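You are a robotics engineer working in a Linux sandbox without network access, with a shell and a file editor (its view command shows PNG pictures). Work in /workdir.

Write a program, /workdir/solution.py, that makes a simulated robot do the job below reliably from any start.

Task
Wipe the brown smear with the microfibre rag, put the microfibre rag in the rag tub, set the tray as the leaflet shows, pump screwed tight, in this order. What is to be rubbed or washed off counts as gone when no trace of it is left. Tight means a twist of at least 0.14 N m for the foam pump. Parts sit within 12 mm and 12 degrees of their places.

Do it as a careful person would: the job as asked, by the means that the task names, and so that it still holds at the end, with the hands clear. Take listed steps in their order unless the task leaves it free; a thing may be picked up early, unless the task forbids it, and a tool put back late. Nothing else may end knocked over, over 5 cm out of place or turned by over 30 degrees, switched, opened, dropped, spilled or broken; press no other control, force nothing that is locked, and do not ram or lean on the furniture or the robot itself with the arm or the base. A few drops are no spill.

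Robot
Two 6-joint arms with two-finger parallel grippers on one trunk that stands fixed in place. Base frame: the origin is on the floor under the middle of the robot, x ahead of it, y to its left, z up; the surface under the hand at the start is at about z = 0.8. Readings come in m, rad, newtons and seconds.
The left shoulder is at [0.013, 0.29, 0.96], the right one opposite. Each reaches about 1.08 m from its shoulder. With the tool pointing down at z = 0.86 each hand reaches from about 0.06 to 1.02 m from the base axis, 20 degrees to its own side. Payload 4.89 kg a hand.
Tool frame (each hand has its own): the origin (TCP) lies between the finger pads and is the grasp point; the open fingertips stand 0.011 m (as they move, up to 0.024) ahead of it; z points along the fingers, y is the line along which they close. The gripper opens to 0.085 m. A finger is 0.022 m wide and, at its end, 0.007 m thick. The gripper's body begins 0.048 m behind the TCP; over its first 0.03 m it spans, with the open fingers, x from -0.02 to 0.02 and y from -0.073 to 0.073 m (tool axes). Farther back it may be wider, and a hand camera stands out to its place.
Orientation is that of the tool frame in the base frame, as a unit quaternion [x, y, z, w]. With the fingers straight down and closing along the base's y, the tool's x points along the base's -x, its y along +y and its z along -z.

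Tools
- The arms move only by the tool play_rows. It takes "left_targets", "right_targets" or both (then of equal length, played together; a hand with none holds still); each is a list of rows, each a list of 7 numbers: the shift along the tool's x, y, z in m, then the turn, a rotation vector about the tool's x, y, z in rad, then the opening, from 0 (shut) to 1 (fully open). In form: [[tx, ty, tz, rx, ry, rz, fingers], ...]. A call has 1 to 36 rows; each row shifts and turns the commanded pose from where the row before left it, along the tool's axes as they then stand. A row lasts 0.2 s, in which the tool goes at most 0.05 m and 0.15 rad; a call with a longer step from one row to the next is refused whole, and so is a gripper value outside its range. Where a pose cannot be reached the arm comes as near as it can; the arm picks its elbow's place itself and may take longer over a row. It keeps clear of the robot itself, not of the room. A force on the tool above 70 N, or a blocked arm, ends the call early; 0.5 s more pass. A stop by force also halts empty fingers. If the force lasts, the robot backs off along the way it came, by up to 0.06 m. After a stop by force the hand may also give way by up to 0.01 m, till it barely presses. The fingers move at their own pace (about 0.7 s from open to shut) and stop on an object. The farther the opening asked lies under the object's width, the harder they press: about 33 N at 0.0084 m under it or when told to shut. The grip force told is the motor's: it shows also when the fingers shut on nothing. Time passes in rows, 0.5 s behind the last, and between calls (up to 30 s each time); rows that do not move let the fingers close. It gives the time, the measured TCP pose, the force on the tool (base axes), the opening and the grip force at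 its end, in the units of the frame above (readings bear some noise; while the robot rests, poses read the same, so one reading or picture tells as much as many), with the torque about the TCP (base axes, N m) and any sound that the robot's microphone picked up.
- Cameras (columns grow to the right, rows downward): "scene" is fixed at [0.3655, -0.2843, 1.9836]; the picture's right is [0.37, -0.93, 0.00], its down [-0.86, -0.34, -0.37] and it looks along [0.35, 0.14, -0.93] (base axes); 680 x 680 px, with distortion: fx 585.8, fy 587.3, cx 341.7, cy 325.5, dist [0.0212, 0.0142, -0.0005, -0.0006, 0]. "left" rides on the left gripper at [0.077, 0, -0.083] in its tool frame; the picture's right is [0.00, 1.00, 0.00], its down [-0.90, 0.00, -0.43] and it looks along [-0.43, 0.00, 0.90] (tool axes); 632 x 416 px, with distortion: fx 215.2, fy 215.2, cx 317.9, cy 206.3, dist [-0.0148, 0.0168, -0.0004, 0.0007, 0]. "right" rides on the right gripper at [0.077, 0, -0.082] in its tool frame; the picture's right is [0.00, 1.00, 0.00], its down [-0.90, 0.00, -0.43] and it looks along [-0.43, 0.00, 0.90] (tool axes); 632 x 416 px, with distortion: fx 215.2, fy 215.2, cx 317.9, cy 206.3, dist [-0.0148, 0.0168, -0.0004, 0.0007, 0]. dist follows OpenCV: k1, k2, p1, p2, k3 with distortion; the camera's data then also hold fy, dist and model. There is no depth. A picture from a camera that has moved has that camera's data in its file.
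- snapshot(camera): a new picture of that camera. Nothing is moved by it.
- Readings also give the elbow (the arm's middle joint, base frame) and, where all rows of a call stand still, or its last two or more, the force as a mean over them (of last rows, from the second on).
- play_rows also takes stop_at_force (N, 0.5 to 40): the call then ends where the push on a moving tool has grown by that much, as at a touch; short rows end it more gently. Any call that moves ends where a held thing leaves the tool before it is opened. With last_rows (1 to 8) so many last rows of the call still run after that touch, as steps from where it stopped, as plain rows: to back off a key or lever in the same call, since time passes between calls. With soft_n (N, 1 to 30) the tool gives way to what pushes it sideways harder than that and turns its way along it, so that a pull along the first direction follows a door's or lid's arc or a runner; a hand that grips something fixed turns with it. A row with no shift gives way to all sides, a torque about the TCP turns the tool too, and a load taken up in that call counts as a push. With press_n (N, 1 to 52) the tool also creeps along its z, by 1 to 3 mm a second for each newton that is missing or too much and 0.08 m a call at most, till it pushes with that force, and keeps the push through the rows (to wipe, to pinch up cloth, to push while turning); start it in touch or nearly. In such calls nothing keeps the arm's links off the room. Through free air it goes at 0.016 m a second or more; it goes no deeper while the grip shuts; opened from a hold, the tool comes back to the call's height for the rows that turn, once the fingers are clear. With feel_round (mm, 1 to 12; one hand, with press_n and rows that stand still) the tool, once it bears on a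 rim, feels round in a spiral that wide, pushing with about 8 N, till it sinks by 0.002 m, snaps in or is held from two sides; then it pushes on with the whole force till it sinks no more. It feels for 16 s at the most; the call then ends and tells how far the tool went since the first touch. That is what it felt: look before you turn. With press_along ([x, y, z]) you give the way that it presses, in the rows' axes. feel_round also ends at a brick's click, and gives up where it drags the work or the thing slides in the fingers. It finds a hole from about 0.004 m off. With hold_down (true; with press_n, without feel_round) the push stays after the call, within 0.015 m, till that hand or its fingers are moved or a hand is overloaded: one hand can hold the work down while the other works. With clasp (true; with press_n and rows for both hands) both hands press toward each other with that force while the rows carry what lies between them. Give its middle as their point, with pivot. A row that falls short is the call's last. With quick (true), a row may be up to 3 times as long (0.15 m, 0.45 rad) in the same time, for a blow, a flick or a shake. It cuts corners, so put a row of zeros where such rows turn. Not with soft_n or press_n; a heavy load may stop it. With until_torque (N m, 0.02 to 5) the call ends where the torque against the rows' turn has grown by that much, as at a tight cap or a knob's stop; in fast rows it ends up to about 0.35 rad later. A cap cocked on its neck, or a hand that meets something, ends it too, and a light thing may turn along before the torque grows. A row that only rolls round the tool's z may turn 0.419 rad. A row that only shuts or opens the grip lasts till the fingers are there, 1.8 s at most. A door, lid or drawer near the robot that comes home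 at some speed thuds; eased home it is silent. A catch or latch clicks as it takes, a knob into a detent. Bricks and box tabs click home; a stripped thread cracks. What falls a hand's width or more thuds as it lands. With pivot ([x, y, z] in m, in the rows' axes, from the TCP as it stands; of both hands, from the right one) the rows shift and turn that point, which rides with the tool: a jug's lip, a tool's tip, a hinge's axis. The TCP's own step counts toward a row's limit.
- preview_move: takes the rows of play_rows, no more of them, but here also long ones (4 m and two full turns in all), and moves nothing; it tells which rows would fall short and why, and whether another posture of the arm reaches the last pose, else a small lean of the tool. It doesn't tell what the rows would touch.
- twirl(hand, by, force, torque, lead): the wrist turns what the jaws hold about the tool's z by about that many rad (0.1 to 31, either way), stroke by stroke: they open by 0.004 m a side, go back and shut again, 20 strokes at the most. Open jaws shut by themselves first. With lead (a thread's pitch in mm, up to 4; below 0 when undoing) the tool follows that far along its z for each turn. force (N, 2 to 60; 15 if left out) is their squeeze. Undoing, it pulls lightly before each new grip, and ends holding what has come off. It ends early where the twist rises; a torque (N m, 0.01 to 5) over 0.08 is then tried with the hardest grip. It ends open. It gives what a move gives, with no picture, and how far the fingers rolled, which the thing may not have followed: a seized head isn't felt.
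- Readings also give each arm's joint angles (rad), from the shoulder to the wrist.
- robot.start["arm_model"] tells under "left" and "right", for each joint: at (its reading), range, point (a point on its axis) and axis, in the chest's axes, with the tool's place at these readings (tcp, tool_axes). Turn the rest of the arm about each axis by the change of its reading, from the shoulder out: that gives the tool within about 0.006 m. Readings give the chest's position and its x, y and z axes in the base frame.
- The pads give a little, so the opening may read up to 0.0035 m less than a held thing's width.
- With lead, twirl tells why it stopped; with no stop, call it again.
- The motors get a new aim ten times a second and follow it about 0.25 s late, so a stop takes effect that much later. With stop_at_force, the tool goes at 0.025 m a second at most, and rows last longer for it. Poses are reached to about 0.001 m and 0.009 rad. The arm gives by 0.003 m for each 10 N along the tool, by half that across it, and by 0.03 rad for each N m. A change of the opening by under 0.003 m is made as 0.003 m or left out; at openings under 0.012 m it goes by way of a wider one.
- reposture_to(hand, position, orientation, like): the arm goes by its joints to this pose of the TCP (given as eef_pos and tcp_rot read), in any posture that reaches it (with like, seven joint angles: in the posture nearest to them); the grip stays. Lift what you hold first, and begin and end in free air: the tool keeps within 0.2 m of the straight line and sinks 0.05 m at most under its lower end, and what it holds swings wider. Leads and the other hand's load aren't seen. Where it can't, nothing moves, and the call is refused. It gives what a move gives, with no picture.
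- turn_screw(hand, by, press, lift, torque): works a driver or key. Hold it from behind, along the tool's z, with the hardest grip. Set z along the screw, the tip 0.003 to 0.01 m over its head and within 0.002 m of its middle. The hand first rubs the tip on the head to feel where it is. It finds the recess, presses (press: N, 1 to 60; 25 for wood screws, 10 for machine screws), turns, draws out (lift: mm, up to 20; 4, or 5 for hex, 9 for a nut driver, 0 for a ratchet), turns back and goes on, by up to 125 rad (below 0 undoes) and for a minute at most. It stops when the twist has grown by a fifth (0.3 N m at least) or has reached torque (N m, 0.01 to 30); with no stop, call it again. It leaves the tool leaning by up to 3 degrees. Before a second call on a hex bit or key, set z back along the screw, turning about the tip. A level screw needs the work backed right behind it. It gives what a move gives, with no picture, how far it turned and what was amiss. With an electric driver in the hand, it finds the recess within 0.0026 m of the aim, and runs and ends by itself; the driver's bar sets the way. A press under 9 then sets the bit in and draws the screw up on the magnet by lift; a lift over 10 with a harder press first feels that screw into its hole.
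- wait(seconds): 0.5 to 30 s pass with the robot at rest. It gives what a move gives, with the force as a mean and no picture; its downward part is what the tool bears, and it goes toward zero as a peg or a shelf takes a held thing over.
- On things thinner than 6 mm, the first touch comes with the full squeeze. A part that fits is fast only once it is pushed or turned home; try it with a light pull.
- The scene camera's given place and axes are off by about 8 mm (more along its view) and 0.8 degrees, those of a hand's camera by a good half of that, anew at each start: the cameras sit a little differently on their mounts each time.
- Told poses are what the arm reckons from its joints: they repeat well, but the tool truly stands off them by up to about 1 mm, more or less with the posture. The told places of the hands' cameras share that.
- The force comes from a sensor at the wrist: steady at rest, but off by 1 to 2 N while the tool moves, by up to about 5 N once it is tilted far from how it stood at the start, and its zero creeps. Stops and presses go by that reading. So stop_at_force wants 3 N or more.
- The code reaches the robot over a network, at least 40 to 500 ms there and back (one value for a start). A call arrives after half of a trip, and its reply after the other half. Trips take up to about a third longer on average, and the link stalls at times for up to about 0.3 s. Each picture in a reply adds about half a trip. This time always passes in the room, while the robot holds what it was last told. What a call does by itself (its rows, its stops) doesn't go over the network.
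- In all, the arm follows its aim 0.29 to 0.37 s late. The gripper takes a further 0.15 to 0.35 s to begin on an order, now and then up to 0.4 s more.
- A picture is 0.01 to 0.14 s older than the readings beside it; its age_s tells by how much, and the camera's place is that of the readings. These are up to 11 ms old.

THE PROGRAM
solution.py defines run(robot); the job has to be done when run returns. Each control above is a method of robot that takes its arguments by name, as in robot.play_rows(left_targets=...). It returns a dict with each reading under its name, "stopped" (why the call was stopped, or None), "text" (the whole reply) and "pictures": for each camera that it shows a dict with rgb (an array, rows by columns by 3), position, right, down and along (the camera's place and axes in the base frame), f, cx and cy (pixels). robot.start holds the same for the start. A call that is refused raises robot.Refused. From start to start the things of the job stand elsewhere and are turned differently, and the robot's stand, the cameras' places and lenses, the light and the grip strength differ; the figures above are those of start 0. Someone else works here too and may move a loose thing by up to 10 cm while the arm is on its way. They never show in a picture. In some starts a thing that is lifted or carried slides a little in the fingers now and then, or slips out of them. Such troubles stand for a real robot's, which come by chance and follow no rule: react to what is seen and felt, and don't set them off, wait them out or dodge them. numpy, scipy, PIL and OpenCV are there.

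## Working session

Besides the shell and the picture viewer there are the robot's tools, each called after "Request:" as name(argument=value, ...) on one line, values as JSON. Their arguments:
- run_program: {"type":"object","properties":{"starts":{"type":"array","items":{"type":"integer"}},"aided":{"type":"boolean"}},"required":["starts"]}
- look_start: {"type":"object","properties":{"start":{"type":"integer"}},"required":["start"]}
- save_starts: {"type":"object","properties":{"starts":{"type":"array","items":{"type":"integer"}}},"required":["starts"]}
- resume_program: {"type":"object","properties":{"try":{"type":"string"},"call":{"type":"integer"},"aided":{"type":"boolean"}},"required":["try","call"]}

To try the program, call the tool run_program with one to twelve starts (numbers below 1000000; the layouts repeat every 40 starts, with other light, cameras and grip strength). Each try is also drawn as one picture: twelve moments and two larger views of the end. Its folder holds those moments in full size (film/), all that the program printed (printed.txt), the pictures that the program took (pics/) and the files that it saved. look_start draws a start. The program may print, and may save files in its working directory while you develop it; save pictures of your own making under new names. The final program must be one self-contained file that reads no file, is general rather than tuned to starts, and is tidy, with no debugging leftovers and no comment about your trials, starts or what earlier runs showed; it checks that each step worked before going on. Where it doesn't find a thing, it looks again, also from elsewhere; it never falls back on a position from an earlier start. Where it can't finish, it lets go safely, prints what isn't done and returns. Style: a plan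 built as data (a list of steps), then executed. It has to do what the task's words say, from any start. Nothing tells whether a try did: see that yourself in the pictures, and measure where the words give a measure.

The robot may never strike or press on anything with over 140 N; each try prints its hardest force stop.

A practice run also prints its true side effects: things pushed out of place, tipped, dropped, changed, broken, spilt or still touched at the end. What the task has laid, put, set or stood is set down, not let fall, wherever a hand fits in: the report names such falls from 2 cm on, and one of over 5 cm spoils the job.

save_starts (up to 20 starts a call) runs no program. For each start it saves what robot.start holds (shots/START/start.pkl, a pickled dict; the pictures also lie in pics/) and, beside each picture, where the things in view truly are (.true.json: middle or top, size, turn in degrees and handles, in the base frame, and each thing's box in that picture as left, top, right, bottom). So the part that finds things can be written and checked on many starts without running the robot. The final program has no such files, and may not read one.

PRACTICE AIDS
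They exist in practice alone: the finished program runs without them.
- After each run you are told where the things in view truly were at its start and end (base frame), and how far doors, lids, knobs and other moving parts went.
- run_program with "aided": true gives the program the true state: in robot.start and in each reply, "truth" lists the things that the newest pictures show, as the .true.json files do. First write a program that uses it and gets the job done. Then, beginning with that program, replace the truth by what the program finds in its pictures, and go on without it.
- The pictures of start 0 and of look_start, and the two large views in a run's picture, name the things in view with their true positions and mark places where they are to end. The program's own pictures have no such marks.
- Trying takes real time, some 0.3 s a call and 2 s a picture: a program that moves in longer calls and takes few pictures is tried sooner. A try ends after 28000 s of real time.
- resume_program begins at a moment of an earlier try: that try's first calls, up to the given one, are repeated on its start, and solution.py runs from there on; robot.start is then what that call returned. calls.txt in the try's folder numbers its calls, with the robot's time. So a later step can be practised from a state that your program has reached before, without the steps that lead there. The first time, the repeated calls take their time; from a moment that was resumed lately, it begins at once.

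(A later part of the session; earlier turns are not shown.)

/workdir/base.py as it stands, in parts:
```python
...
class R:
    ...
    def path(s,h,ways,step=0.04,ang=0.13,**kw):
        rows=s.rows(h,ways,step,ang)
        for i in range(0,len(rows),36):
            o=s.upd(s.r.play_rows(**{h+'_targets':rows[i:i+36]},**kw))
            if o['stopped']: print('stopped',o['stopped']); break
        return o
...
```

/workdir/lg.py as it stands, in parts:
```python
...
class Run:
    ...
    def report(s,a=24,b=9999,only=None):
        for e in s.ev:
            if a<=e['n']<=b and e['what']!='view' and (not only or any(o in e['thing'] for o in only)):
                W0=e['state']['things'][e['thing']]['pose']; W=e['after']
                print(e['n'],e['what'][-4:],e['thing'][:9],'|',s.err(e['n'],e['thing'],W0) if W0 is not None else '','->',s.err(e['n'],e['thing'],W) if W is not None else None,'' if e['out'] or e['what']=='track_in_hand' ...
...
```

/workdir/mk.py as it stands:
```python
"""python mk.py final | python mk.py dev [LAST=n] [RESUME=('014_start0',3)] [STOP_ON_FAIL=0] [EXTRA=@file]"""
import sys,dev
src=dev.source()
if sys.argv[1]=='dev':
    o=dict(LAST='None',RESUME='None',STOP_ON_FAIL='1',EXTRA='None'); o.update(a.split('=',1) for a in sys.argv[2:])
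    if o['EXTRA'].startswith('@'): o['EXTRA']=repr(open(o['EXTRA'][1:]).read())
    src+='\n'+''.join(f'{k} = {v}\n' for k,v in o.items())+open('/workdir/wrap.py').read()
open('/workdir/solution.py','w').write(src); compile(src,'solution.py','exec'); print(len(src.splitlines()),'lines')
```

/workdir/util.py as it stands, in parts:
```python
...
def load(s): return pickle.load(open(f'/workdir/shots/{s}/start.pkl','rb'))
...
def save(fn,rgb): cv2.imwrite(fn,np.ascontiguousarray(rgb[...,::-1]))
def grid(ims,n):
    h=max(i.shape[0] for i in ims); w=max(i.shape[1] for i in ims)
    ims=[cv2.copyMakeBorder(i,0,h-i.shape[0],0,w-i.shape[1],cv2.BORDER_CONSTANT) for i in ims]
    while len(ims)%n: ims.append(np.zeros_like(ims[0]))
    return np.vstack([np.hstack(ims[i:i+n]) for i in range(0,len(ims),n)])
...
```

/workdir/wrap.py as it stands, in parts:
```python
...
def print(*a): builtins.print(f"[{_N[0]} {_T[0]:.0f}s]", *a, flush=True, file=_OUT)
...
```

View /workdir/v/a.png

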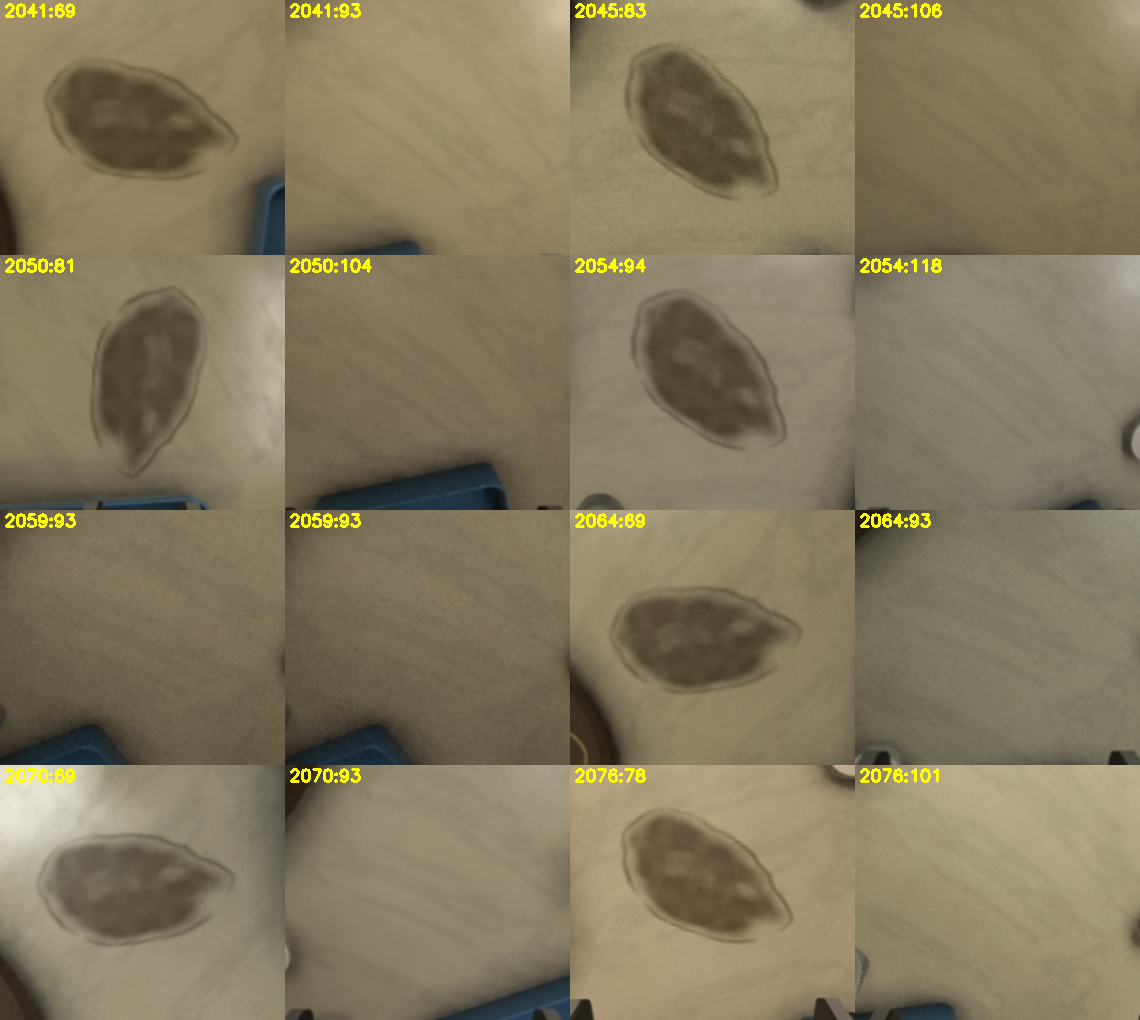

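Request:
run_program(starts=[2082,2087,2092,2095,2100,2105,2111,2117])

```text
start 2082: the program ran to its end; ended at 753 s after 342 calls; force stops 0; side effects: none; picture: runs/053_start2082/film.png
truly, at the start (base frame, m): microfibre rag middle [0.609, -0.137, 0.807], its own corners [[0.506, -0.094, 0.805], [0.502, -0.106, 0.808], [0.7, -0.083, 0.807], [0.704, -0.082, 0.805]], 54% lying open; brown smear middle [0.628, 0.185, 0.8], turned -90.0 degrees; tub top [0.65, 0.436, 0.804], turned -58.0 degrees; guest tray middle [0.613, -0.137, 0.812], turned -93.0 degrees; foam wash bottle middle [0.828, -0.518, 0.862], turned -109.0 degrees; miniature block middle [0.529, -0.404, 0.812], turned 138.0 degrees; body lotion miniature middle [0.679, -0.619, 0.841], turned 40.0 degrees; mouth rinse miniature middle [0.897, -0.574, 0.841], turned -127.0 degrees; face gel miniature middle [0.446, -0.502, 0.841], turned -28.0 degrees; tooth glass middle [0.863, 0.17, 0.843], turned -21.0 degrees; glass cover middle [0.642, 0.154, 0.808], turned 104.0 degrees; tooth glass middle [0.847, 0.282, 0.843], turned -173.0 degrees; glass cover middle [0.7, 0.243, 0.808], turned -5.0 degrees; china dish middle [0.74, -0.493, 0.808], turned 93.0 degrees; guest soap middle [0.888, -0.422, 0.811], turned -54.0 degrees; foam pump middle [0.758, -0.493, 0.819], turned -25.0 degrees
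truly, at the end (base frame, m): guest tray middle [0.613, -0.137, 0.812], turned -93.0 degrees; foam wash bottle middle [0.697, -0.142, 0.866], turned -94.0 degrees; miniature block middle [0.536, -0.134, 0.816], turned 88.0 degrees; body lotion miniature middle [0.537, -0.095, 0.85], turned -91.0 degrees; mouth rinse miniature middle [0.535, -0.135, 0.85], turned -93.0 degrees; face gel miniature middle [0.534, -0.174, 0.85], turned -92.0 degrees; tooth glass middle [0.627, -0.228, 0.847], turned -59.0 degrees; glass cover middle [0.635, -0.049, 0.884], turned 84.0 degrees; tooth glass middle [0.636, -0.049, 0.847], turned 152.0 degrees; glass cover middle [0.627, -0.228, 0.884], turned -21.0 degrees; china dish middle [0.613, -0.137, 0.812], turned 87.0 degrees; guest soap middle [0.614, -0.137, 0.819], turned -92.0 degrees; foam pump middle [0.689, -0.141, 0.904], turned -94.0 degrees
done: find the things
done: clear the smear
done: wipe the smear
done: put the rag in the tub
done: leave the tub in its place
done: leave the tray in its place
done: stand the bottle on the tray
done: put the pump in the bottle
the pump is tight after 9.4 rad, under a twist of 0.41 N m
done: screw the pump tight
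done: put the bottle in its place
done: put the dish in its place
done: put the soap in its place
done: put the right glass in its place
done: put the left glass in its place
done: put the right cover in its place
done: put the left cover in its place
done: put the block in its place
done: put the orange miniature in its place
done: put the blue miniature in its place
done: put the pink miniature in its place
done: check the tray
done: clear the hands

start 2087: the program ran to its end; ended at 765 s after 352 calls; force stops 0; side effects: none; picture: runs/053_start2087/film.png
truly, at the start (base frame, m): microfibre rag middle [0.579, 0.014, 0.807], its own corners [[0.474, 0.054, 0.805], [0.471, 0.042, 0.808], [0.668, 0.07, 0.807], [0.672, 0.072, 0.805]], 53% lying open; brown smear middle [0.578, 0.285, 0.8], turned -90.0 degrees; tub top [0.64, 0.533, 0.804], turned -78.0 degrees; guest tray middle [0.583, 0.014, 0.812], turned -91.0 degrees; foam wash bottle middle [0.785, -0.407, 0.862], turned 97.0 degrees; miniature block middle [0.59, -0.402, 0.812], turned 82.0 degrees; body lotion miniature middle [0.588, -0.257, 0.841], turned 47.0 degrees; mouth rinse miniature middle [0.439, -0.265, 0.841], turned -111.0 degrees; face gel miniature middle [0.515, -0.198, 0.841], turned 177.0 degrees; tooth glass middle [0.779, 0.251, 0.843], turned 174.0 degrees; glass cover middle [0.658, 0.245, 0.808], turned -67.0 degrees; tooth glass middle [0.721, 0.362, 0.843], turned 6.0 degrees; glass cover middle [0.56, 0.345, 0.808], turned 61.0 degrees; china dish middle [0.366, -0.323, 0.808], turned 82.0 degrees; guest soap middle [0.879, -0.469, 0.811], turned -115.0 degrees; foam pump middle [0.704, -0.386, 0.811], turned 126.0 degrees
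truly, at the end (base frame, m): microfibre rag middle [0.637, 0.542, 0.817], its own corners [[0.568, 0.573, 0.805], [0.558, 0.555, 0.809], [0.636, 0.6, 0.805], [0.633, 0.588, 0.805]], 36% lying open; guest tray middle [0.583, 0.014, 0.812], turned -91.0 degrees; foam wash bottle middle [0.667, 0.012, 0.866], turned -93.0 degrees; miniature block middle [0.505, 0.017, 0.816], turned 89.0 degrees; body lotion miniature middle [0.505, 0.057, 0.85], turned -89.0 degrees; mouth rinse miniature middle [0.506, 0.017, 0.85], turned -87.0 degrees; face gel miniature middle [0.505, -0.024, 0.85], turned -92.0 degrees; tooth glass middle [0.603, 0.102, 0.847], turned 162.0 degrees; glass cover middle [0.597, -0.074, 0.884], turned -76.0 degrees; tooth glass middle [0.598, -0.075, 0.847], turned -58.0 degrees; glass cover middle [0.603, 0.102, 0.884], turned 32.0 degrees; china dish middle [0.583, 0.014, 0.812], turned -91.0 degrees; guest soap middle [0.584, 0.013, 0.819], turned -90.0 degrees; foam pump middle [0.659, 0.012, 0.904], turned -88.0 degrees
done: find the things
done: clear the smear
done: wipe the smear
done: put the rag in the tub
done: leave the tub in its place
done: leave the tray in its place
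done: stand the bottle on the tray
done: put the pump in the bottle
the pump is tight after 9.5 rad, under a twist of 0.37 N m
done: screw the pump tight
done: put the bottle in its place
setback (put the dish in its place): the dish was not gripped: the fingers stand 0.0713 m apart
the dish is 0.088 m from where it was
done: put the dish in its place
done: put the soap in its place
done: put the right glass in its place
done: put the left glass in its place
done: put the right cover in its place
done: put the left cover in its place
done: put the block in its place
done: put the orange miniature in its place
done: put the blue miniature in its place
done: put the pink miniature in its place
done: check the tray
done: clear the hands

start 2092: the program ran to its end; ended at 736 s after 342 calls; force stops 0; side effects: none; picture: runs/053_start2092/film.png
truly, at the start (base frame, m): microfibre rag middle [0.632, -0.044, 0.807], its own corners [[0.528, -0.004, 0.805], [0.524, -0.016, 0.808], [0.721, 0.012, 0.807], [0.726, 0.014, 0.805]], 53% lying open; brown smear middle [0.578, 0.235, 0.8], turned -90.0 degrees; tub top [0.61, 0.461, 0.804], turned -119.0 degrees; guest tray middle [0.636, -0.044, 0.812], turned -91.0 degrees; foam wash bottle middle [0.65, -0.387, 0.862], turned -172.0 degrees; miniature block middle [0.453, -0.319, 0.812], turned 78.0 degrees; body lotion miniature middle [0.957, -0.354, 0.841], turned -127.0 degrees; mouth rinse miniature middle [0.862, -0.436, 0.841], turned -89.0 degrees; face gel miniature middle [0.388, -0.451, 0.841], turned 54.0 degrees; tooth glass middle [0.701, 0.214, 0.843], turned -3.0 degrees; glass cover middle [0.583, 0.203, 0.808], turned -132.0 degrees; tooth glass middle [0.896, 0.255,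 0.843], turned 163.0 degrees; glass cover middle [0.81, 0.307, 0.808], turned -69.0 degrees; china dish middle [0.648, -0.526, 0.808], turned -118.0 degrees; guest soap middle [0.614, -0.264, 0.811], turned -148.0 degrees; foam pump middle [0.792, -0.253, 0.893], turned 27.0 degrees
truly, at the end (base frame, m): microfibre rag middle [0.613, 0.45, 0.817], its own corners [[0.618, 0.419, 0.815], [0.627, 0.403, 0.805], [0.544, 0.433, 0.806], [0.562, 0.437, 0.805]], 31% lying open; tub top [0.61, 0.461, 0.804], turned -119.0 degrees; guest tray middle [0.637, -0.044, 0.812], turned -91.0 degrees; foam wash bottle middle [0.721, -0.046, 0.866], turned -89.0 degrees; miniature block middle [0.559, -0.041, 0.816], turned 89.0 degrees; body lotion miniature middle [0.558, -0.001, 0.85], turned -91.0 degrees; mouth rinse miniature middle [0.558, -0.04, 0.85], turned -91.0 degrees; face gel miniature middle [0.558, -0.081, 0.85], turned -90.0 degrees; tooth glass middle [0.653, -0.134, 0.847], turned -29.0 degrees; glass cover middle [0.656, 0.044, 0.884], turned -155.0 degrees; tooth glass middle [0.656, 0.043, 0.847], turned 135.0 degrees; glass cover middle [0.653, -0.134, 0.884], turned -104.0 degrees; china dish middle [0.635, -0.045, 0.812], turned -91.0 degrees; guest soap middle [0.635, -0.044, 0.819], turned -90.0 degrees; foam pump middle [0.713, -0.046, 0.904], turned -91.0 degrees
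done: find the things
done: clear the smear
done: wipe the smear
done: put the rag in the tub
done: leave the tub in its place
done: leave the tray in its place
the bottle has slid in the fingers
done: stand the bottle on the tray
done: put the pump in the bottle
the pump is tight after 9.4 rad, under a twist of 0.33 N m
done: screw the pump tight
done: put the bottle in its place
done: put the dish in its place
done: put the soap in its place
done: put the right glass in its place
done: put the left glass in its place
done: put the right cover in its place
done: put the left cover in its place
done: put the block in its place
done: put the orange miniature in its place
done: put the blue miniature in its place
done: put the pink miniature in its place
done: check the tray
done: clear the hands

start 2095: the program ran to its end; ended at 842 s after 333 calls; force stops 0; side effects: none; picture: runs/053_start2095/film.png
truly, at the start (base frame, m): microfibre rag middle [0.588, -0.125, 0.807], its own corners [[0.485, -0.081, 0.805], [0.481, -0.093, 0.808], [0.679, -0.072, 0.807], [0.683, -0.071, 0.805]], 53% lying open; brown smear middle [0.578, 0.135, 0.8], turned -90.0 degrees; tub top [0.596, 0.351, 0.804], turned -113.0 degrees; guest tray middle [0.592, -0.125, 0.812], turned -93.0 degrees; foam wash bottle middle [0.615, -0.373, 0.862], turned 154.0 degrees; miniature block middle [0.637, -0.62, 0.812], turned -163.0 degrees; body lotion miniature middle [0.663, -0.512, 0.841], turned -122.0 degrees; mouth rinse miniature middle [0.493, -0.323, 0.841], turned -15.0 degrees; face gel miniature middle [0.486, -0.489, 0.841], turned -160.0 degrees; tooth glass middle [0.542, 0.16, 0.843], turned -53.0 degrees; glass cover middle [0.905, 0.115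, 0.808], turned -164.0 degrees; tooth glass middle [0.806, 0.059, 0.843], turned 76.0 degrees; glass cover middle [0.67, 0.127, 0.808], turned -129.0 degrees; china dish middle [0.382, -0.465, 0.808], turned 77.0 degrees; guest soap middle [0.8, -0.584, 0.811], turned 97.0 degrees; foam pump middle [0.771, -0.454, 0.817], turned 21.0 degrees
truly, at the end (base frame, m): microfibre rag middle [0.593, 0.351, 0.816], its own corners [[0.592, 0.291, 0.807], [0.605, 0.293, 0.805], [0.531, 0.35, 0.807], [0.533, 0.347, 0.805]], 30% lying open; guest tray middle [0.592, -0.125, 0.812], turned -93.0 degrees; foam wash bottle middle [0.677, -0.131, 0.866], turned -93.0 degrees; miniature block middle [0.513, -0.122, 0.816], turned -94.0 degrees; body lotion miniature middle [0.516, -0.083, 0.85], turned -92.0 degrees; mouth rinse miniature middle [0.513, -0.123, 0.85], turned -91.0 degrees; face gel miniature middle [0.511, -0.163, 0.85], turned -95.0 degrees; tooth glass middle [0.616, -0.037, 0.847], turned -85.0 degrees; glass cover middle [0.616, -0.037, 0.884], turned 175.0 degrees; tooth glass middle [0.606, -0.216, 0.847], turned 53.0 degrees; glass cover middle [0.605, -0.216, 0.884], turned -154.0 degrees; china dish middle [0.591, -0.125, 0.812], turned 87.0 degrees; guest soap middle [0.592, -0.123, 0.819], turned 84.0 degrees; foam pump middle [0.669, -0.131, 0.904], turned -90.0 degrees; rag tub middle [0.596, 0.351, 0.822], turned -113.0 degrees
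done: find the things
done: clear the smear
done: wipe the smear
done: put the rag in the tub
done: leave the tub in its place
done: leave the tray in its place
done: stand the bottle on the tray
done: put the pump in the bottle
the pump is tight after 9.4 rad, under a twist of 0.26 N m
done: screw the pump tight
done: put the bottle in its place
done: put the dish in its place
done: put the soap in its place
done: put the right glass in its place
done: put the left glass in its place
done: put the right cover in its place
done: put the left cover in its place
done: put the block in its place
done: put the orange miniature in its place
done: put the blue miniature in its place
done: put the pink miniature in its place
done: check the tray
done: clear the hands

start 2100: the program ran to its end; ended at 797 s after 342 calls; force stops 0; side effects: none; picture: runs/053_start2100/film.png
truly, at the start (base frame, m): microfibre rag middle [0.699, -0.16, 0.807], its own corners [[0.592, -0.126, 0.805], [0.589, -0.139, 0.808], [0.784, -0.099, 0.807], [0.789, -0.097, 0.805]], 54% lying open; brown smear middle [0.628, 0.135, 0.8], turned -90.0 degrees; tub top [0.787, 0.359, 0.804], turned -106.0 degrees; guest tray middle [0.703, -0.16, 0.812], turned -88.0 degrees; foam wash bottle middle [0.74, -0.37, 0.862], turned -19.0 degrees; miniature block middle [0.537, -0.417, 0.812], turned -133.0 degrees; body lotion miniature middle [0.727, -0.579, 0.841], turned -165.0 degrees; mouth rinse miniature middle [0.794, -0.624, 0.841], turned -19.0 degrees; face gel miniature middle [0.89, -0.436, 0.841], turned -28.0 degrees; tooth glass middle [0.837, 0.153, 0.843], turned 146.0 degrees; glass cover middle [0.823, 0.045, 0.808], turned 91.0 degrees; tooth glass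 middle [0.571, 0.099, 0.843], turned 119.0 degrees; glass cover middle [0.694, 0.13, 0.808], turned 62.0 degrees; china dish middle [0.67, -0.672, 0.808], turned 28.0 degrees; guest soap middle [0.803, -0.468, 0.811], turned 160.0 degrees; foam pump middle [0.841, -0.538, 0.811], turned -112.0 degrees
truly, at the end (base frame, m): microfibre rag middle [0.786, 0.358, 0.815], its own corners [[0.79, 0.306, 0.805], [0.841, 0.28, 0.806], [0.709, 0.332, 0.805], [0.737, 0.356, 0.808]], 38% lying open; tub top [0.787, 0.359, 0.804], turned -106.0 degrees; guest tray middle [0.703, -0.16, 0.812], turned -88.0 degrees; foam wash bottle middle [0.786, -0.157, 0.866], turned -89.0 degrees; miniature block middle [0.625, -0.162, 0.816], turned -87.0 degrees; body lotion miniature middle [0.622, -0.123, 0.85], turned -86.0 degrees; mouth rinse miniature middle [0.624, -0.162, 0.85], turned -86.0 degrees; face gel miniature middle [0.627, -0.203, 0.85], turned -86.0 degrees; tooth glass middle [0.724, -0.248, 0.847], turned 114.0 degrees; glass cover middle [0.724, -0.247, 0.884], turned 81.0 degrees; tooth glass middle [0.716, -0.071, 0.847], turned 137.0 degrees; glass cover middle [0.716, -0.07, 0.884], turned 46.0 degrees; china dish middle [0.699, -0.16, 0.812], turned 92.0 degrees; guest soap middle [0.697, -0.159, 0.819], turned 92.0 degrees; foam pump middle [0.778, -0.158, 0.904], turned -89.0 degrees
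done: find the things
done: clear the smear
done: wipe the smear
done: put the rag in the tub
done: leave the tub in its place
done: leave the tray in its place
done: stand the bottle on the tray
done: put the pump in the bottle
the pump is tight after 9.5 rad, under a twist of 0.46 N m
done: screw the pump tight
done: put the bottle in its place
setback (put the dish in its place): the dish has slipped out of the fingers
the dish is 0.072 m from where it was
done: put the dish in its place
done: put the soap in its place
done: put the right glass in its place
done: put the left glass in its place
done: put the right cover in its place
done: put the left cover in its place
done: put the block in its place
done: put the orange miniature in its place
done: put the blue miniature in its place
done: put the pink miniature in its place
done: check the tray
done: clear the hands

start 2105: the program ran to its end; ended at 907 s after 385 calls; force stops 0; side effects: none; picture: runs/053_start2105/film.png
truly, at the start (base frame, m): microfibre rag middle [0.757, -0.116, 0.807], its own corners [[0.65, -0.08, 0.805], [0.647, -0.093, 0.808], [0.843, -0.055, 0.807], [0.847, -0.053, 0.805]], 53% lying open; brown smear middle [0.678, 0.185, 0.8], turned -90.0 degrees; tub top [0.772, 0.395, 0.804], turned -99.0 degrees; guest tray middle [0.761, -0.116, 0.812], turned -88.0 degrees; foam wash bottle middle [1.04, -0.379, 0.862], turned 168.0 degrees; miniature block middle [0.973, -0.522, 0.812], turned -80.0 degrees; body lotion miniature middle [0.818, -0.472, 0.841], turned -5.0 degrees; mouth rinse miniature middle [0.594, -0.431, 0.841], turned 16.0 degrees; face gel miniature middle [0.686, -0.364, 0.841], turned 77.0 degrees; tooth glass middle [0.834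, 0.211, 0.843], turned 171.0 degrees; glass cover middle [0.744, 0.212, 0.808], turned 93.0 degrees; tooth glass middle [0.898, 0.104, 0.843], turned -65.0 degrees; glass cover middle [0.7, 0.113, 0.808], turned -25.0 degrees; china dish middle [0.632, -0.648, 0.808], turned -67.0 degrees; guest soap middle [0.868, -0.542, 0.811], turned 159.0 degrees; foam pump middle [0.661, -0.531, 0.817], turned 20.0 degrees
truly, at the end (base frame, m): microfibre rag middle [0.784, 0.389, 0.816], its own corners [[0.792, 0.35, 0.805], [0.855, 0.333, 0.806], [0.717, 0.358, 0.807], [0.712, 0.367, 0.805]], 31% lying open; tub top [0.772, 0.395, 0.804], turned -99.0 degrees; guest tray middle [0.761, -0.116, 0.812], turned -88.0 degrees; foam wash bottle middle [0.846, -0.115, 0.866], turned -88.0 degrees; miniature block middle [0.682, -0.118, 0.816], turned -88.0 degrees; body lotion miniature middle [0.681, -0.078, 0.85], turned -89.0 degrees; mouth rinse miniature middle [0.682, -0.118, 0.85], turned -90.0 degrees; face gel miniature middle [0.684, -0.158, 0.85], turned -87.0 degrees; tooth glass middle [0.781, -0.204, 0.847], turned 129.0 degrees; glass cover middle [0.774, -0.027, 0.884], turned 85.0 degrees; tooth glass middle [0.775, -0.026, 0.847], turned -78.0 degrees; glass cover middle [0.78, -0.205, 0.884], turned -47.0 degrees; china dish middle [0.76, -0.116, 0.812], turned -89.0 degrees; guest soap middle [0.759, -0.117, 0.819], turned 92.0 degrees; foam pump middle [0.844, -0.108, 0.91], turned -164.0 degrees
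done: find the things
done: clear the smear
done: wipe the smear
done: put the rag in the tub
done: leave the tub in its place
done: leave the tray in its place
done: stand the bottle on the tray
the pump has caught 0.011 m above its place
the pump has caught 0.011 m above its place
done: put the pump in the bottle
the bottle is 0.019 m from where it was
setback (screw the pump tight): the bottle is not where it was
setback (screw the pump tight): the pump was not gripped: stopped in row 13 (right hand): the force on the tool changed by as much as was asked; the commanded pose now lies on the row's line, as far along as the tool got
setback (screw the pump tight): the pump was not gripped: stopped in row 13 (right hand): the force on the tool changed by as much as was asked; the commanded pose now lies on the row's line, as far along as the tool got
setback (screw the pump tight): the pump was not gripped: stopped in row 13 (right hand): the force on the tool changed by as much as was asked; the commanded pose now lies on the row's line, as far along as the tool got
setback (screw the pump tight): the bottle is not where it was
setback (screw the pump tight): the pump is nowhere to be seen
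done: put the bottle in its place
done: put the dish in its place
done: put the soap in its place
done: put the right glass in its place
done: put the left glass in its place
done: put the right cover in its place
done: put the left cover in its place
done: put the block in its place
done: put the orange miniature in its place
done: put the blue miniature in its place
done: put the pink miniature in its place
done: check the tray
done: clear the hands
NOT DONE: screw the pump tight

start 2111: the program ran to its end; ended at 736 s after 368 calls; force stops 0; side effects: none; picture: runs/053_start2111/film.png
truly, at the start (base frame, m): microfibre rag middle [0.667, -0.04, 0.807], its own corners [[0.56, -0.006, 0.805], [0.558, -0.018, 0.808], [0.753, 0.022, 0.807], [0.757, 0.024, 0.805]], 54% lying open; brown smear middle [0.578, 0.235, 0.8], turned -90.0 degrees; tub top [0.598, 0.465, 0.804], turned -106.0 degrees; guest tray middle [0.671, -0.04, 0.812], turned -88.0 degrees; foam wash bottle middle [0.691, -0.302, 0.862], turned -3.0 degrees; miniature block middle [0.454, -0.273, 0.812], turned 35.0 degrees; body lotion miniature middle [0.952, -0.364, 0.841], turned -46.0 degrees; mouth rinse miniature middle [0.583, -0.467, 0.841], turned -145.0 degrees; face gel miniature middle [0.601, -0.366, 0.841], turned -96.0 degrees; tooth glass middle [0.603, 0.178, 0.843], turned 105.0 degrees; glass cover middle [0.489, 0.259, 0.808], turned 44.0 degrees; tooth glass middle [0.882, 0.189, 0.843], turned -103.0 degrees; glass cover middle [0.722, 0.275, 0.808], turned 170.0 degrees; china dish middle [0.775, -0.376, 0.808], turned 175.0 degrees; guest soap middle [0.785, -0.534, 0.811], turned -12.0 degrees; foam pump middle [0.585, -0.382, 0.817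], turned -63.0 degrees
truly, at the end (base frame, m): microfibre rag middle [0.599, 0.455, 0.816], its own corners [[0.616, 0.397, 0.805], [0.643, 0.383, 0.805], [0.553, 0.409, 0.805], [0.556, 0.424, 0.805]], 35% lying open; guest tray middle [0.671, -0.04, 0.812], turned -88.0 degrees; foam wash bottle middle [0.754, -0.035, 0.866], turned -88.0 degrees; miniature block middle [0.593, -0.043, 0.816], turned 93.0 degrees; body lotion miniature middle [0.592, -0.004, 0.85], turned -87.0 degrees; mouth rinse miniature middle [0.594, -0.043, 0.85], turned -89.0 degrees; face gel miniature middle [0.596, -0.084, 0.85], turned -90.0 degrees; tooth glass middle [0.685, 0.05, 0.847], turned 90.0 degrees; glass cover middle [0.685, 0.05, 0.884], turned 51.0 degrees; tooth glass middle [0.694, -0.128, 0.847], turned -136.0 degrees; glass cover middle [0.693, -0.127, 0.884], turned 124.0 degrees; china dish middle [0.672, -0.04, 0.812], turned 92.0 degrees; guest soap middle [0.671, -0.04, 0.819], turned 94.0 degrees; foam pump middle [0.746, -0.036, 0.904], turned -85.0 degrees
done: find the things
done: clear the smear
done: wipe the smear
done: put the rag in the tub
done: leave the tub in its place
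done: leave the tray in its place
done: stand the bottle on the tray
done: put the pump in the bottle
the pump is tight after 9.4 rad, under a twist of 0.26 N m
done: screw the pump tight
done: put the bottle in its place
done: put the dish in its place
done: put the soap in its place
done: put the right glass in its place
done: put the left glass in its place
done: put the right cover in its place
done: put the left cover in its place
done: put the block in its place
done: put the orange miniature in its place
done: put the blue miniature in its place
done: put the pink miniature in its place
done: check the tray
done: clear the hands

start 2117: the program ran to its end; ended at 729 s after 338 calls; force stops 0; side effects: none; picture: runs/053_start2117/film.png
truly, at the start (base frame, m): microfibre rag middle [0.708, -0.166, 0.807], its own corners [[0.599, -0.138, 0.805], [0.597, -0.151, 0.808], [0.79, -0.1, 0.807], [0.794, -0.098, 0.805]], 54% lying open; brown smear middle [0.678, 0.135, 0.8], turned -90.0 degrees; tub top [0.816, 0.367, 0.804], turned -86.0 degrees; guest tray middle [0.712, -0.166, 0.812], turned -85.0 degrees; foam wash bottle middle [1.004, -0.408, 0.862], turned 143.0 degrees; miniature block middle [0.45, -0.341, 0.812], turned -179.0 degrees; body lotion miniature middle [0.811, -0.426, 0.841], turned -96.0 degrees; mouth rinse miniature middle [0.883, -0.642, 0.841], turned 17.0 degrees; face gel miniature middle [0.824, -0.507, 0.841], turned 8.0 degrees; tooth glass middle [0.983, 0.203, 0.843], turned -132.0 degrees; glass cover middle [0.84, 0.102, 0.808], turned -161.0 degrees; tooth glass middle [0.61, 0.056, 0.843], turned 166.0 degrees; glass cover middle [0.707, 0.179, 0.808], turned 13.0 degrees; china dish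 middle [0.591, -0.603, 0.808], turned -69.0 degrees; guest soap middle [0.936, -0.517, 0.811], turned -47.0 degrees; foam pump middle [0.761, -0.667, 0.811], turned -84.0 degrees
truly, at the end (base frame, m): microfibre rag middle [0.807, 0.371, 0.817], its own corners [[0.766, 0.4, 0.805], [0.762, 0.386, 0.805], [0.819, 0.434, 0.813], [0.821, 0.434, 0.805]], 32% lying open; guest tray middle [0.712, -0.166, 0.812], turned -85.0 degrees; foam wash bottle middle [0.795, -0.158, 0.866], turned -83.0 degrees; miniature block middle [0.633, -0.174, 0.816], turned -85.0 degrees; body lotion miniature middle [0.63, -0.135, 0.85], turned -83.0 degrees; mouth rinse miniature middle [0.633, -0.175, 0.85], turned -84.0 degrees; face gel miniature middle [0.637, -0.214, 0.85], turned -84.0 degrees; tooth glass middle [0.737, -0.252, 0.847], turned -157.0 degrees; glass cover middle [0.737, -0.251, 0.884], turned 178.0 degrees; tooth glass middle [0.721, -0.075, 0.847], turned 155.0 degrees; glass cover middle [0.721, -0.075, 0.884], turned 4.0 degrees; china dish middle [0.712, -0.166, 0.812], turned -85.0 degrees; guest soap middle [0.711, -0.166, 0.819], turned -85.0 degrees; foam pump middle [0.787, -0.158, 0.904], turned -85.0 degrees
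done: find the things
setback (clear the smear): the left cover was not gripped: the fingers stand 0.0544 m apart
the left cover is 0.062 m from where it was
done: clear the smear
done: wipe the smear
done: put the rag in the tub
done: leave the tub in its place
done: leave the tray in its place
done: stand the bottle on the tray
done: put the pump in the bottle
the pump is tight after 9.4 rad, under a twist of 0.35 N m
done: screw the pump tight
done: put the bottle in its place
done: put the dish in its place
done: put the soap in its place
done: put the right glass in its place
done: put the left glass in its place
done: put the right cover in its place
done: put the left cover in its place
done: put the block in its place
done: put the orange miniature in its place
done: put the blue miniature in its place
done: put the pink miniature in its place
done: check the tray
done: clear the hands
```

```bash
cd /workdir; export OMP_NUM_THREADS=1; awk 'NR>=125 && NR<=225 && /snapshot/ {printf "%s ", $1}' runs/053_start2105/calls.txt; echo; python - <<'EOF'
import glob,cv2,os,json,numpy as np
from util import grid,save
calls=[int(l.split()[0]) for l in open('runs/053_start2105/calls.txt') if 'snapshot' in l]
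fs=sorted(glob.glob('runs/053_start2105/pics/*.png'),key=lambda f:int(os.path.basename(f).split('_')[0]))[-len(calls):]
ims=[]
for n,f in zip(calls,fs):
    if 140<=n<=200:
        im=cv2.imread(f)[30:330,170:470,::-1].copy(); cv2.putText(im,f'{n} '+os.path.basename(f)[4],(4,16),0,.55,(255,255,0),2); ims.append(im)
print(len(ims)); save('v/a.png',grid(ims[:20],5))
EOF
```

```text
126 129 131 136 147 152 163 168 178 181 183 188 191 196 198 200 202 204 206 208 210 212 215 217 219 221 224 
12
```

View /workdir/v/a.png

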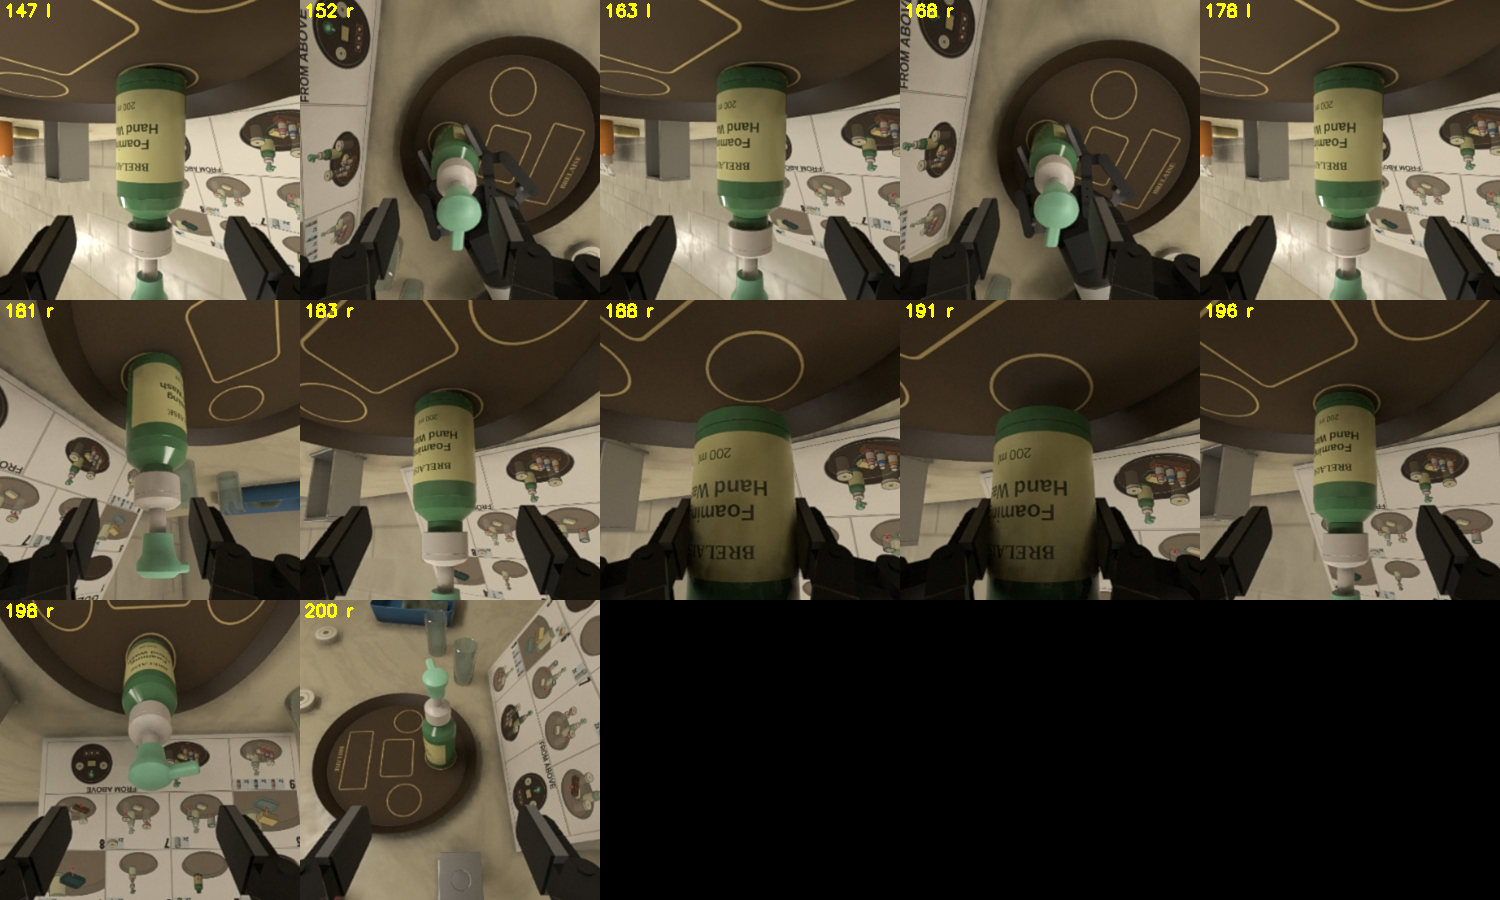

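```bash
cd /workdir; export OMP_NUM_THREADS=1; python - <<'EOF'
import glob,cv2,os,json,numpy as np
from util import grid,save
calls=[int(l.split()[0]) for l in open('runs/053_start2105/calls.txt') if 'snapshot' in l]
fs=sorted(glob.glob('runs/053_start2105/pics/*.png'),key=lambda f:int(os.path.basename(f).split('_')[0]))[-len(calls):]
ims=[]
for n,f in zip(calls,fs):
    if 108<=n<=136 or 202<=n<=204:
        j=json.load(open(f[:-4]+'.json')); print(n,os.path.basename(f),np.round(j['position'],3),np.round(j['along'],2))
        im=cv2.imread(f)[30:330,170:470,::-1].copy(); cv2.putText(im,f'{n} '+os.path.basename(f)[4],(4,16),0,.55,(255,255,0),2); ims.append(im)
print(len(ims)); save('v/a.png',grid(ims[:20],5))
EOF
python mk.py dev STOP_ON_FAIL=1 LAST=9
```

```text
112 140_right.png [ 0.67  -0.561  0.983] [-0.15  0.26 -0.95]
114 142_right.png [ 0.737 -0.176  1.061] [ 0.82  0.51 -0.25]
116 144_left.png [0.84  0.08  1.114] [-0.   -0.98 -0.17]
126 156_right.png [ 0.681 -0.21   0.987] [ 0.83  0.5  -0.24]
129 159_left.png [0.703 0.022 0.864] [ 0.72 -0.69  0.1 ]
131 162_left.png [0.714 0.008 0.864] [ 0.71 -0.7   0.09]
136 167_right.png [ 0.875 -0.201  1.114] [-0.12  0.41 -0.9 ]
202 240_right.png [ 0.762 -0.022  1.079] [ 0.55 -0.56 -0.62]
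204 242_right.png [ 0.557 -0.224  1.084] [ 0.26 -0.43 -0.86]
9
2391 lines
```

View /workdir/v/a.png

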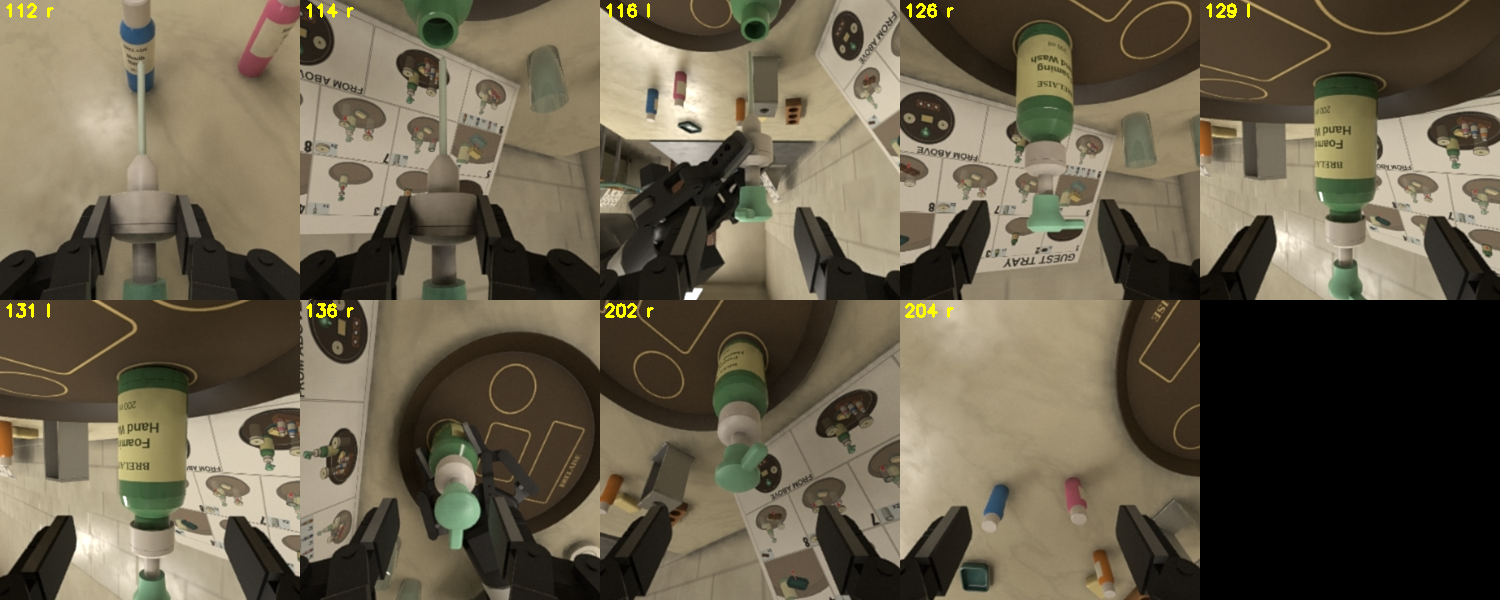

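Request:
run_program(starts=[2105], aided=true)

```text
start 2105: the program ran to its end; ended at 491 s after 188 calls; force stops 0; side effects: none; picture: runs/054_start2105/film.png
truly, at the start (base frame, m): microfibre rag middle [0.757, -0.116, 0.807], its own corners [[0.65, -0.08, 0.805], [0.647, -0.093, 0.808], [0.843, -0.055, 0.807], [0.847, -0.053, 0.805]], 53% lying open; brown smear middle [0.678, 0.185, 0.8], turned -90.0 degrees; tub top [0.772, 0.395, 0.804], turned -99.0 degrees; guest tray middle [0.761, -0.116, 0.812], turned -88.0 degrees; foam wash bottle middle [1.04, -0.379, 0.862], turned 168.0 degrees; miniature block middle [0.973, -0.522, 0.812], turned -80.0 degrees; body lotion miniature middle [0.818, -0.472, 0.841], turned -5.0 degrees; mouth rinse miniature middle [0.594, -0.431, 0.841], turned 16.0 degrees; face gel miniature middle [0.686, -0.364, 0.841], turned 77.0 degrees; tooth glass middle [0.834, 0.211, 0.843], turned 171.0 degrees; glass cover middle [0.744, 0.212, 0.808], turned 93.0 degrees; tooth glass middle [0.898, 0.104, 0.843], turned -65.0 degrees; glass cover middle [0.7, 0.113, 0.808], turned -25.0 degrees; china dish middle [0.632, -0.648, 0.808], turned -67.0 degrees; guest soap middle [0.868, -0.542, 0.811], turned 159.0 degrees; foam pump middle [0.661, -0.531, 0.817], turned 20.0 degrees
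truly, at the end (base frame, m): guest tray middle [0.761, -0.115, 0.812], turned -88.0 degrees; foam wash bottle middle [0.843, -0.113, 0.866], turned -88.0 degrees; miniature block middle [0.973, -0.522, 0.812], turned -80.0 degrees; body lotion miniature middle [0.818, -0.472, 0.841], turned -5.0 degrees; mouth rinse miniature middle [0.594, -0.431, 0.841], turned 16.0 degrees; face gel miniature middle [0.686, -0.364, 0.841], turned 77.0 degrees; tooth glass middle [0.834, 0.211, 0.843], turned 171.0 degrees; tooth glass middle [0.898, 0.104, 0.843], turned -65.0 degrees; glass cover middle [0.535, 0.029, 0.808], turned -18.0 degrees; china dish middle [0.632, -0.648, 0.808], turned -67.0 degrees; guest soap middle [0.868, -0.542, 0.811], turned 159.0 degrees; foam pump middle [0.835, -0.113, 0.904], turned -89.0 degrees; tray leaflet middle [1.06, -0.083, 0.933], turned -89.0 degrees; pump stand middle [0.873, -0.335, 0.851], turned -90.0 degrees
```

```bash
cd /workdir; export OMP_NUM_THREADS=1; cut -c1-170 runs/054_start2105/out.txt; python -c "
from lg import *
R=Run('054_start2105'); R.report(75,only=['bottle','pump'])"
```

```text
[23 55s] done: find the things
[25 80s] take right cover right cost 0.18 w 0.058 tilt 0 roll -1.2 to None
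[40 110s] take left cover left cost 0.24 w 0.058 tilt 0 roll -0.4 to None
[45 121s] setback (clear the smear): the left cover was not gripped: the fingers stand 0.0545 m apart
[47 122s] the left cover is 0.052 m from where it was
[49 125s] take left cover left cost 0.11 w 0.058 tilt 0 roll -0.4 to None
[63 150s] done: clear the smear
[81 223s] done: wipe the smear
[90 241s] done: put the rag in the tub
[90 241s] done: leave the tub in its place
[90 241s] done: leave the tray in its place
[95 257s] take bottle right cost 1.79 w 0.054 tilt 30 roll -0.1 to the tray
[107 281s] done: stand the bottle on the tray
[115 303s] take pump right cost 2.18 w 0.0366 tilt 43 roll 0.4 to the bottle
[130 339s] done: put the pump in the bottle
[185 484s] the pump is tight after 9.5 rad, under a twist of 0.60 N m
[188 491s] done: screw the pump tight
[188 491s] NOT DONE [] real 740 cpu 52
93 rack bottle | -0.1,-1.6,0.5 1d -> -0.4,-0.3,0.5 1d 
95 rack bottle | -0.4,-0.3,0.5 1d -> 0.3,-0.2,0.5 1d 
100 hand bottle | -0.1,0.6,0.4 1d -> 0.3,0.8,0.4 1d 
102 hand bottle | -0.1,0.8,0.2 1d -> 0.0,0.6,0.2 1d 
107 rack bottle | 0.7,-0.9,0.5 2d -> -0.3,-0.4,0.5 2d 
109 rack pump | -0.9,-0.5,2.0 14d lean93/93 -> -0.9,-0.5,2.0 14d lean93/93 LOST
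111 rack pump | -0.9,-0.5,2.0 14d lean93/93 -> -0.9,-0.5,2.0 14d lean93/93 LOST
113 rack pump | -0.9,-0.5,2.0 14d lean93/93 -> -0.9,-0.5,2.0 14d lean93/93 LOST
113 cate pump | -0.9,-0.5,2.0 14d lean93/93 -> -0.2,0.5,2.7 16d lean93/93 
115 rack pump | -0.2,0.5,2.7 16d lean93/93 -> 0.2,0.3,2.7 16d lean93/93 
120 hand pump | 0.3,1.8,2.4 16d lean93/93 -> 0.4,1.3,2.3 16d lean93/93 
125 hand pump | -2.1,-0.2,-0.7 6d -> -1.1,0.4,-0.6 6d 
125 rack bottle | -0.3,-0.4,0.5 2d -> 0.6,0.2,0.5 2d 
125 rack bottle | 0.6,0.2,0.5 2d -> -0.5,-1.1,0.5 2d 
130 rack pump | 0.3,-0.4,-2.5 5d -> 0.5,0.4,-2.5 5d 
133 rack bottle | 0.5,-1.1,0.5 2d -> 0.9,-1.6,0.5 2d 
138 rack pump | 0.5,0.4,-2.5 5d -> -1.0,0.9,-2.5 5d 
146 rack pump | 0.8,0.9,-2.5 6d -> 0.6,-0.8,-2.5 1d 
154 rack pump | 0.7,0.1,-2.5 1d -> 0.8,-0.2,-2.5 1d 
```

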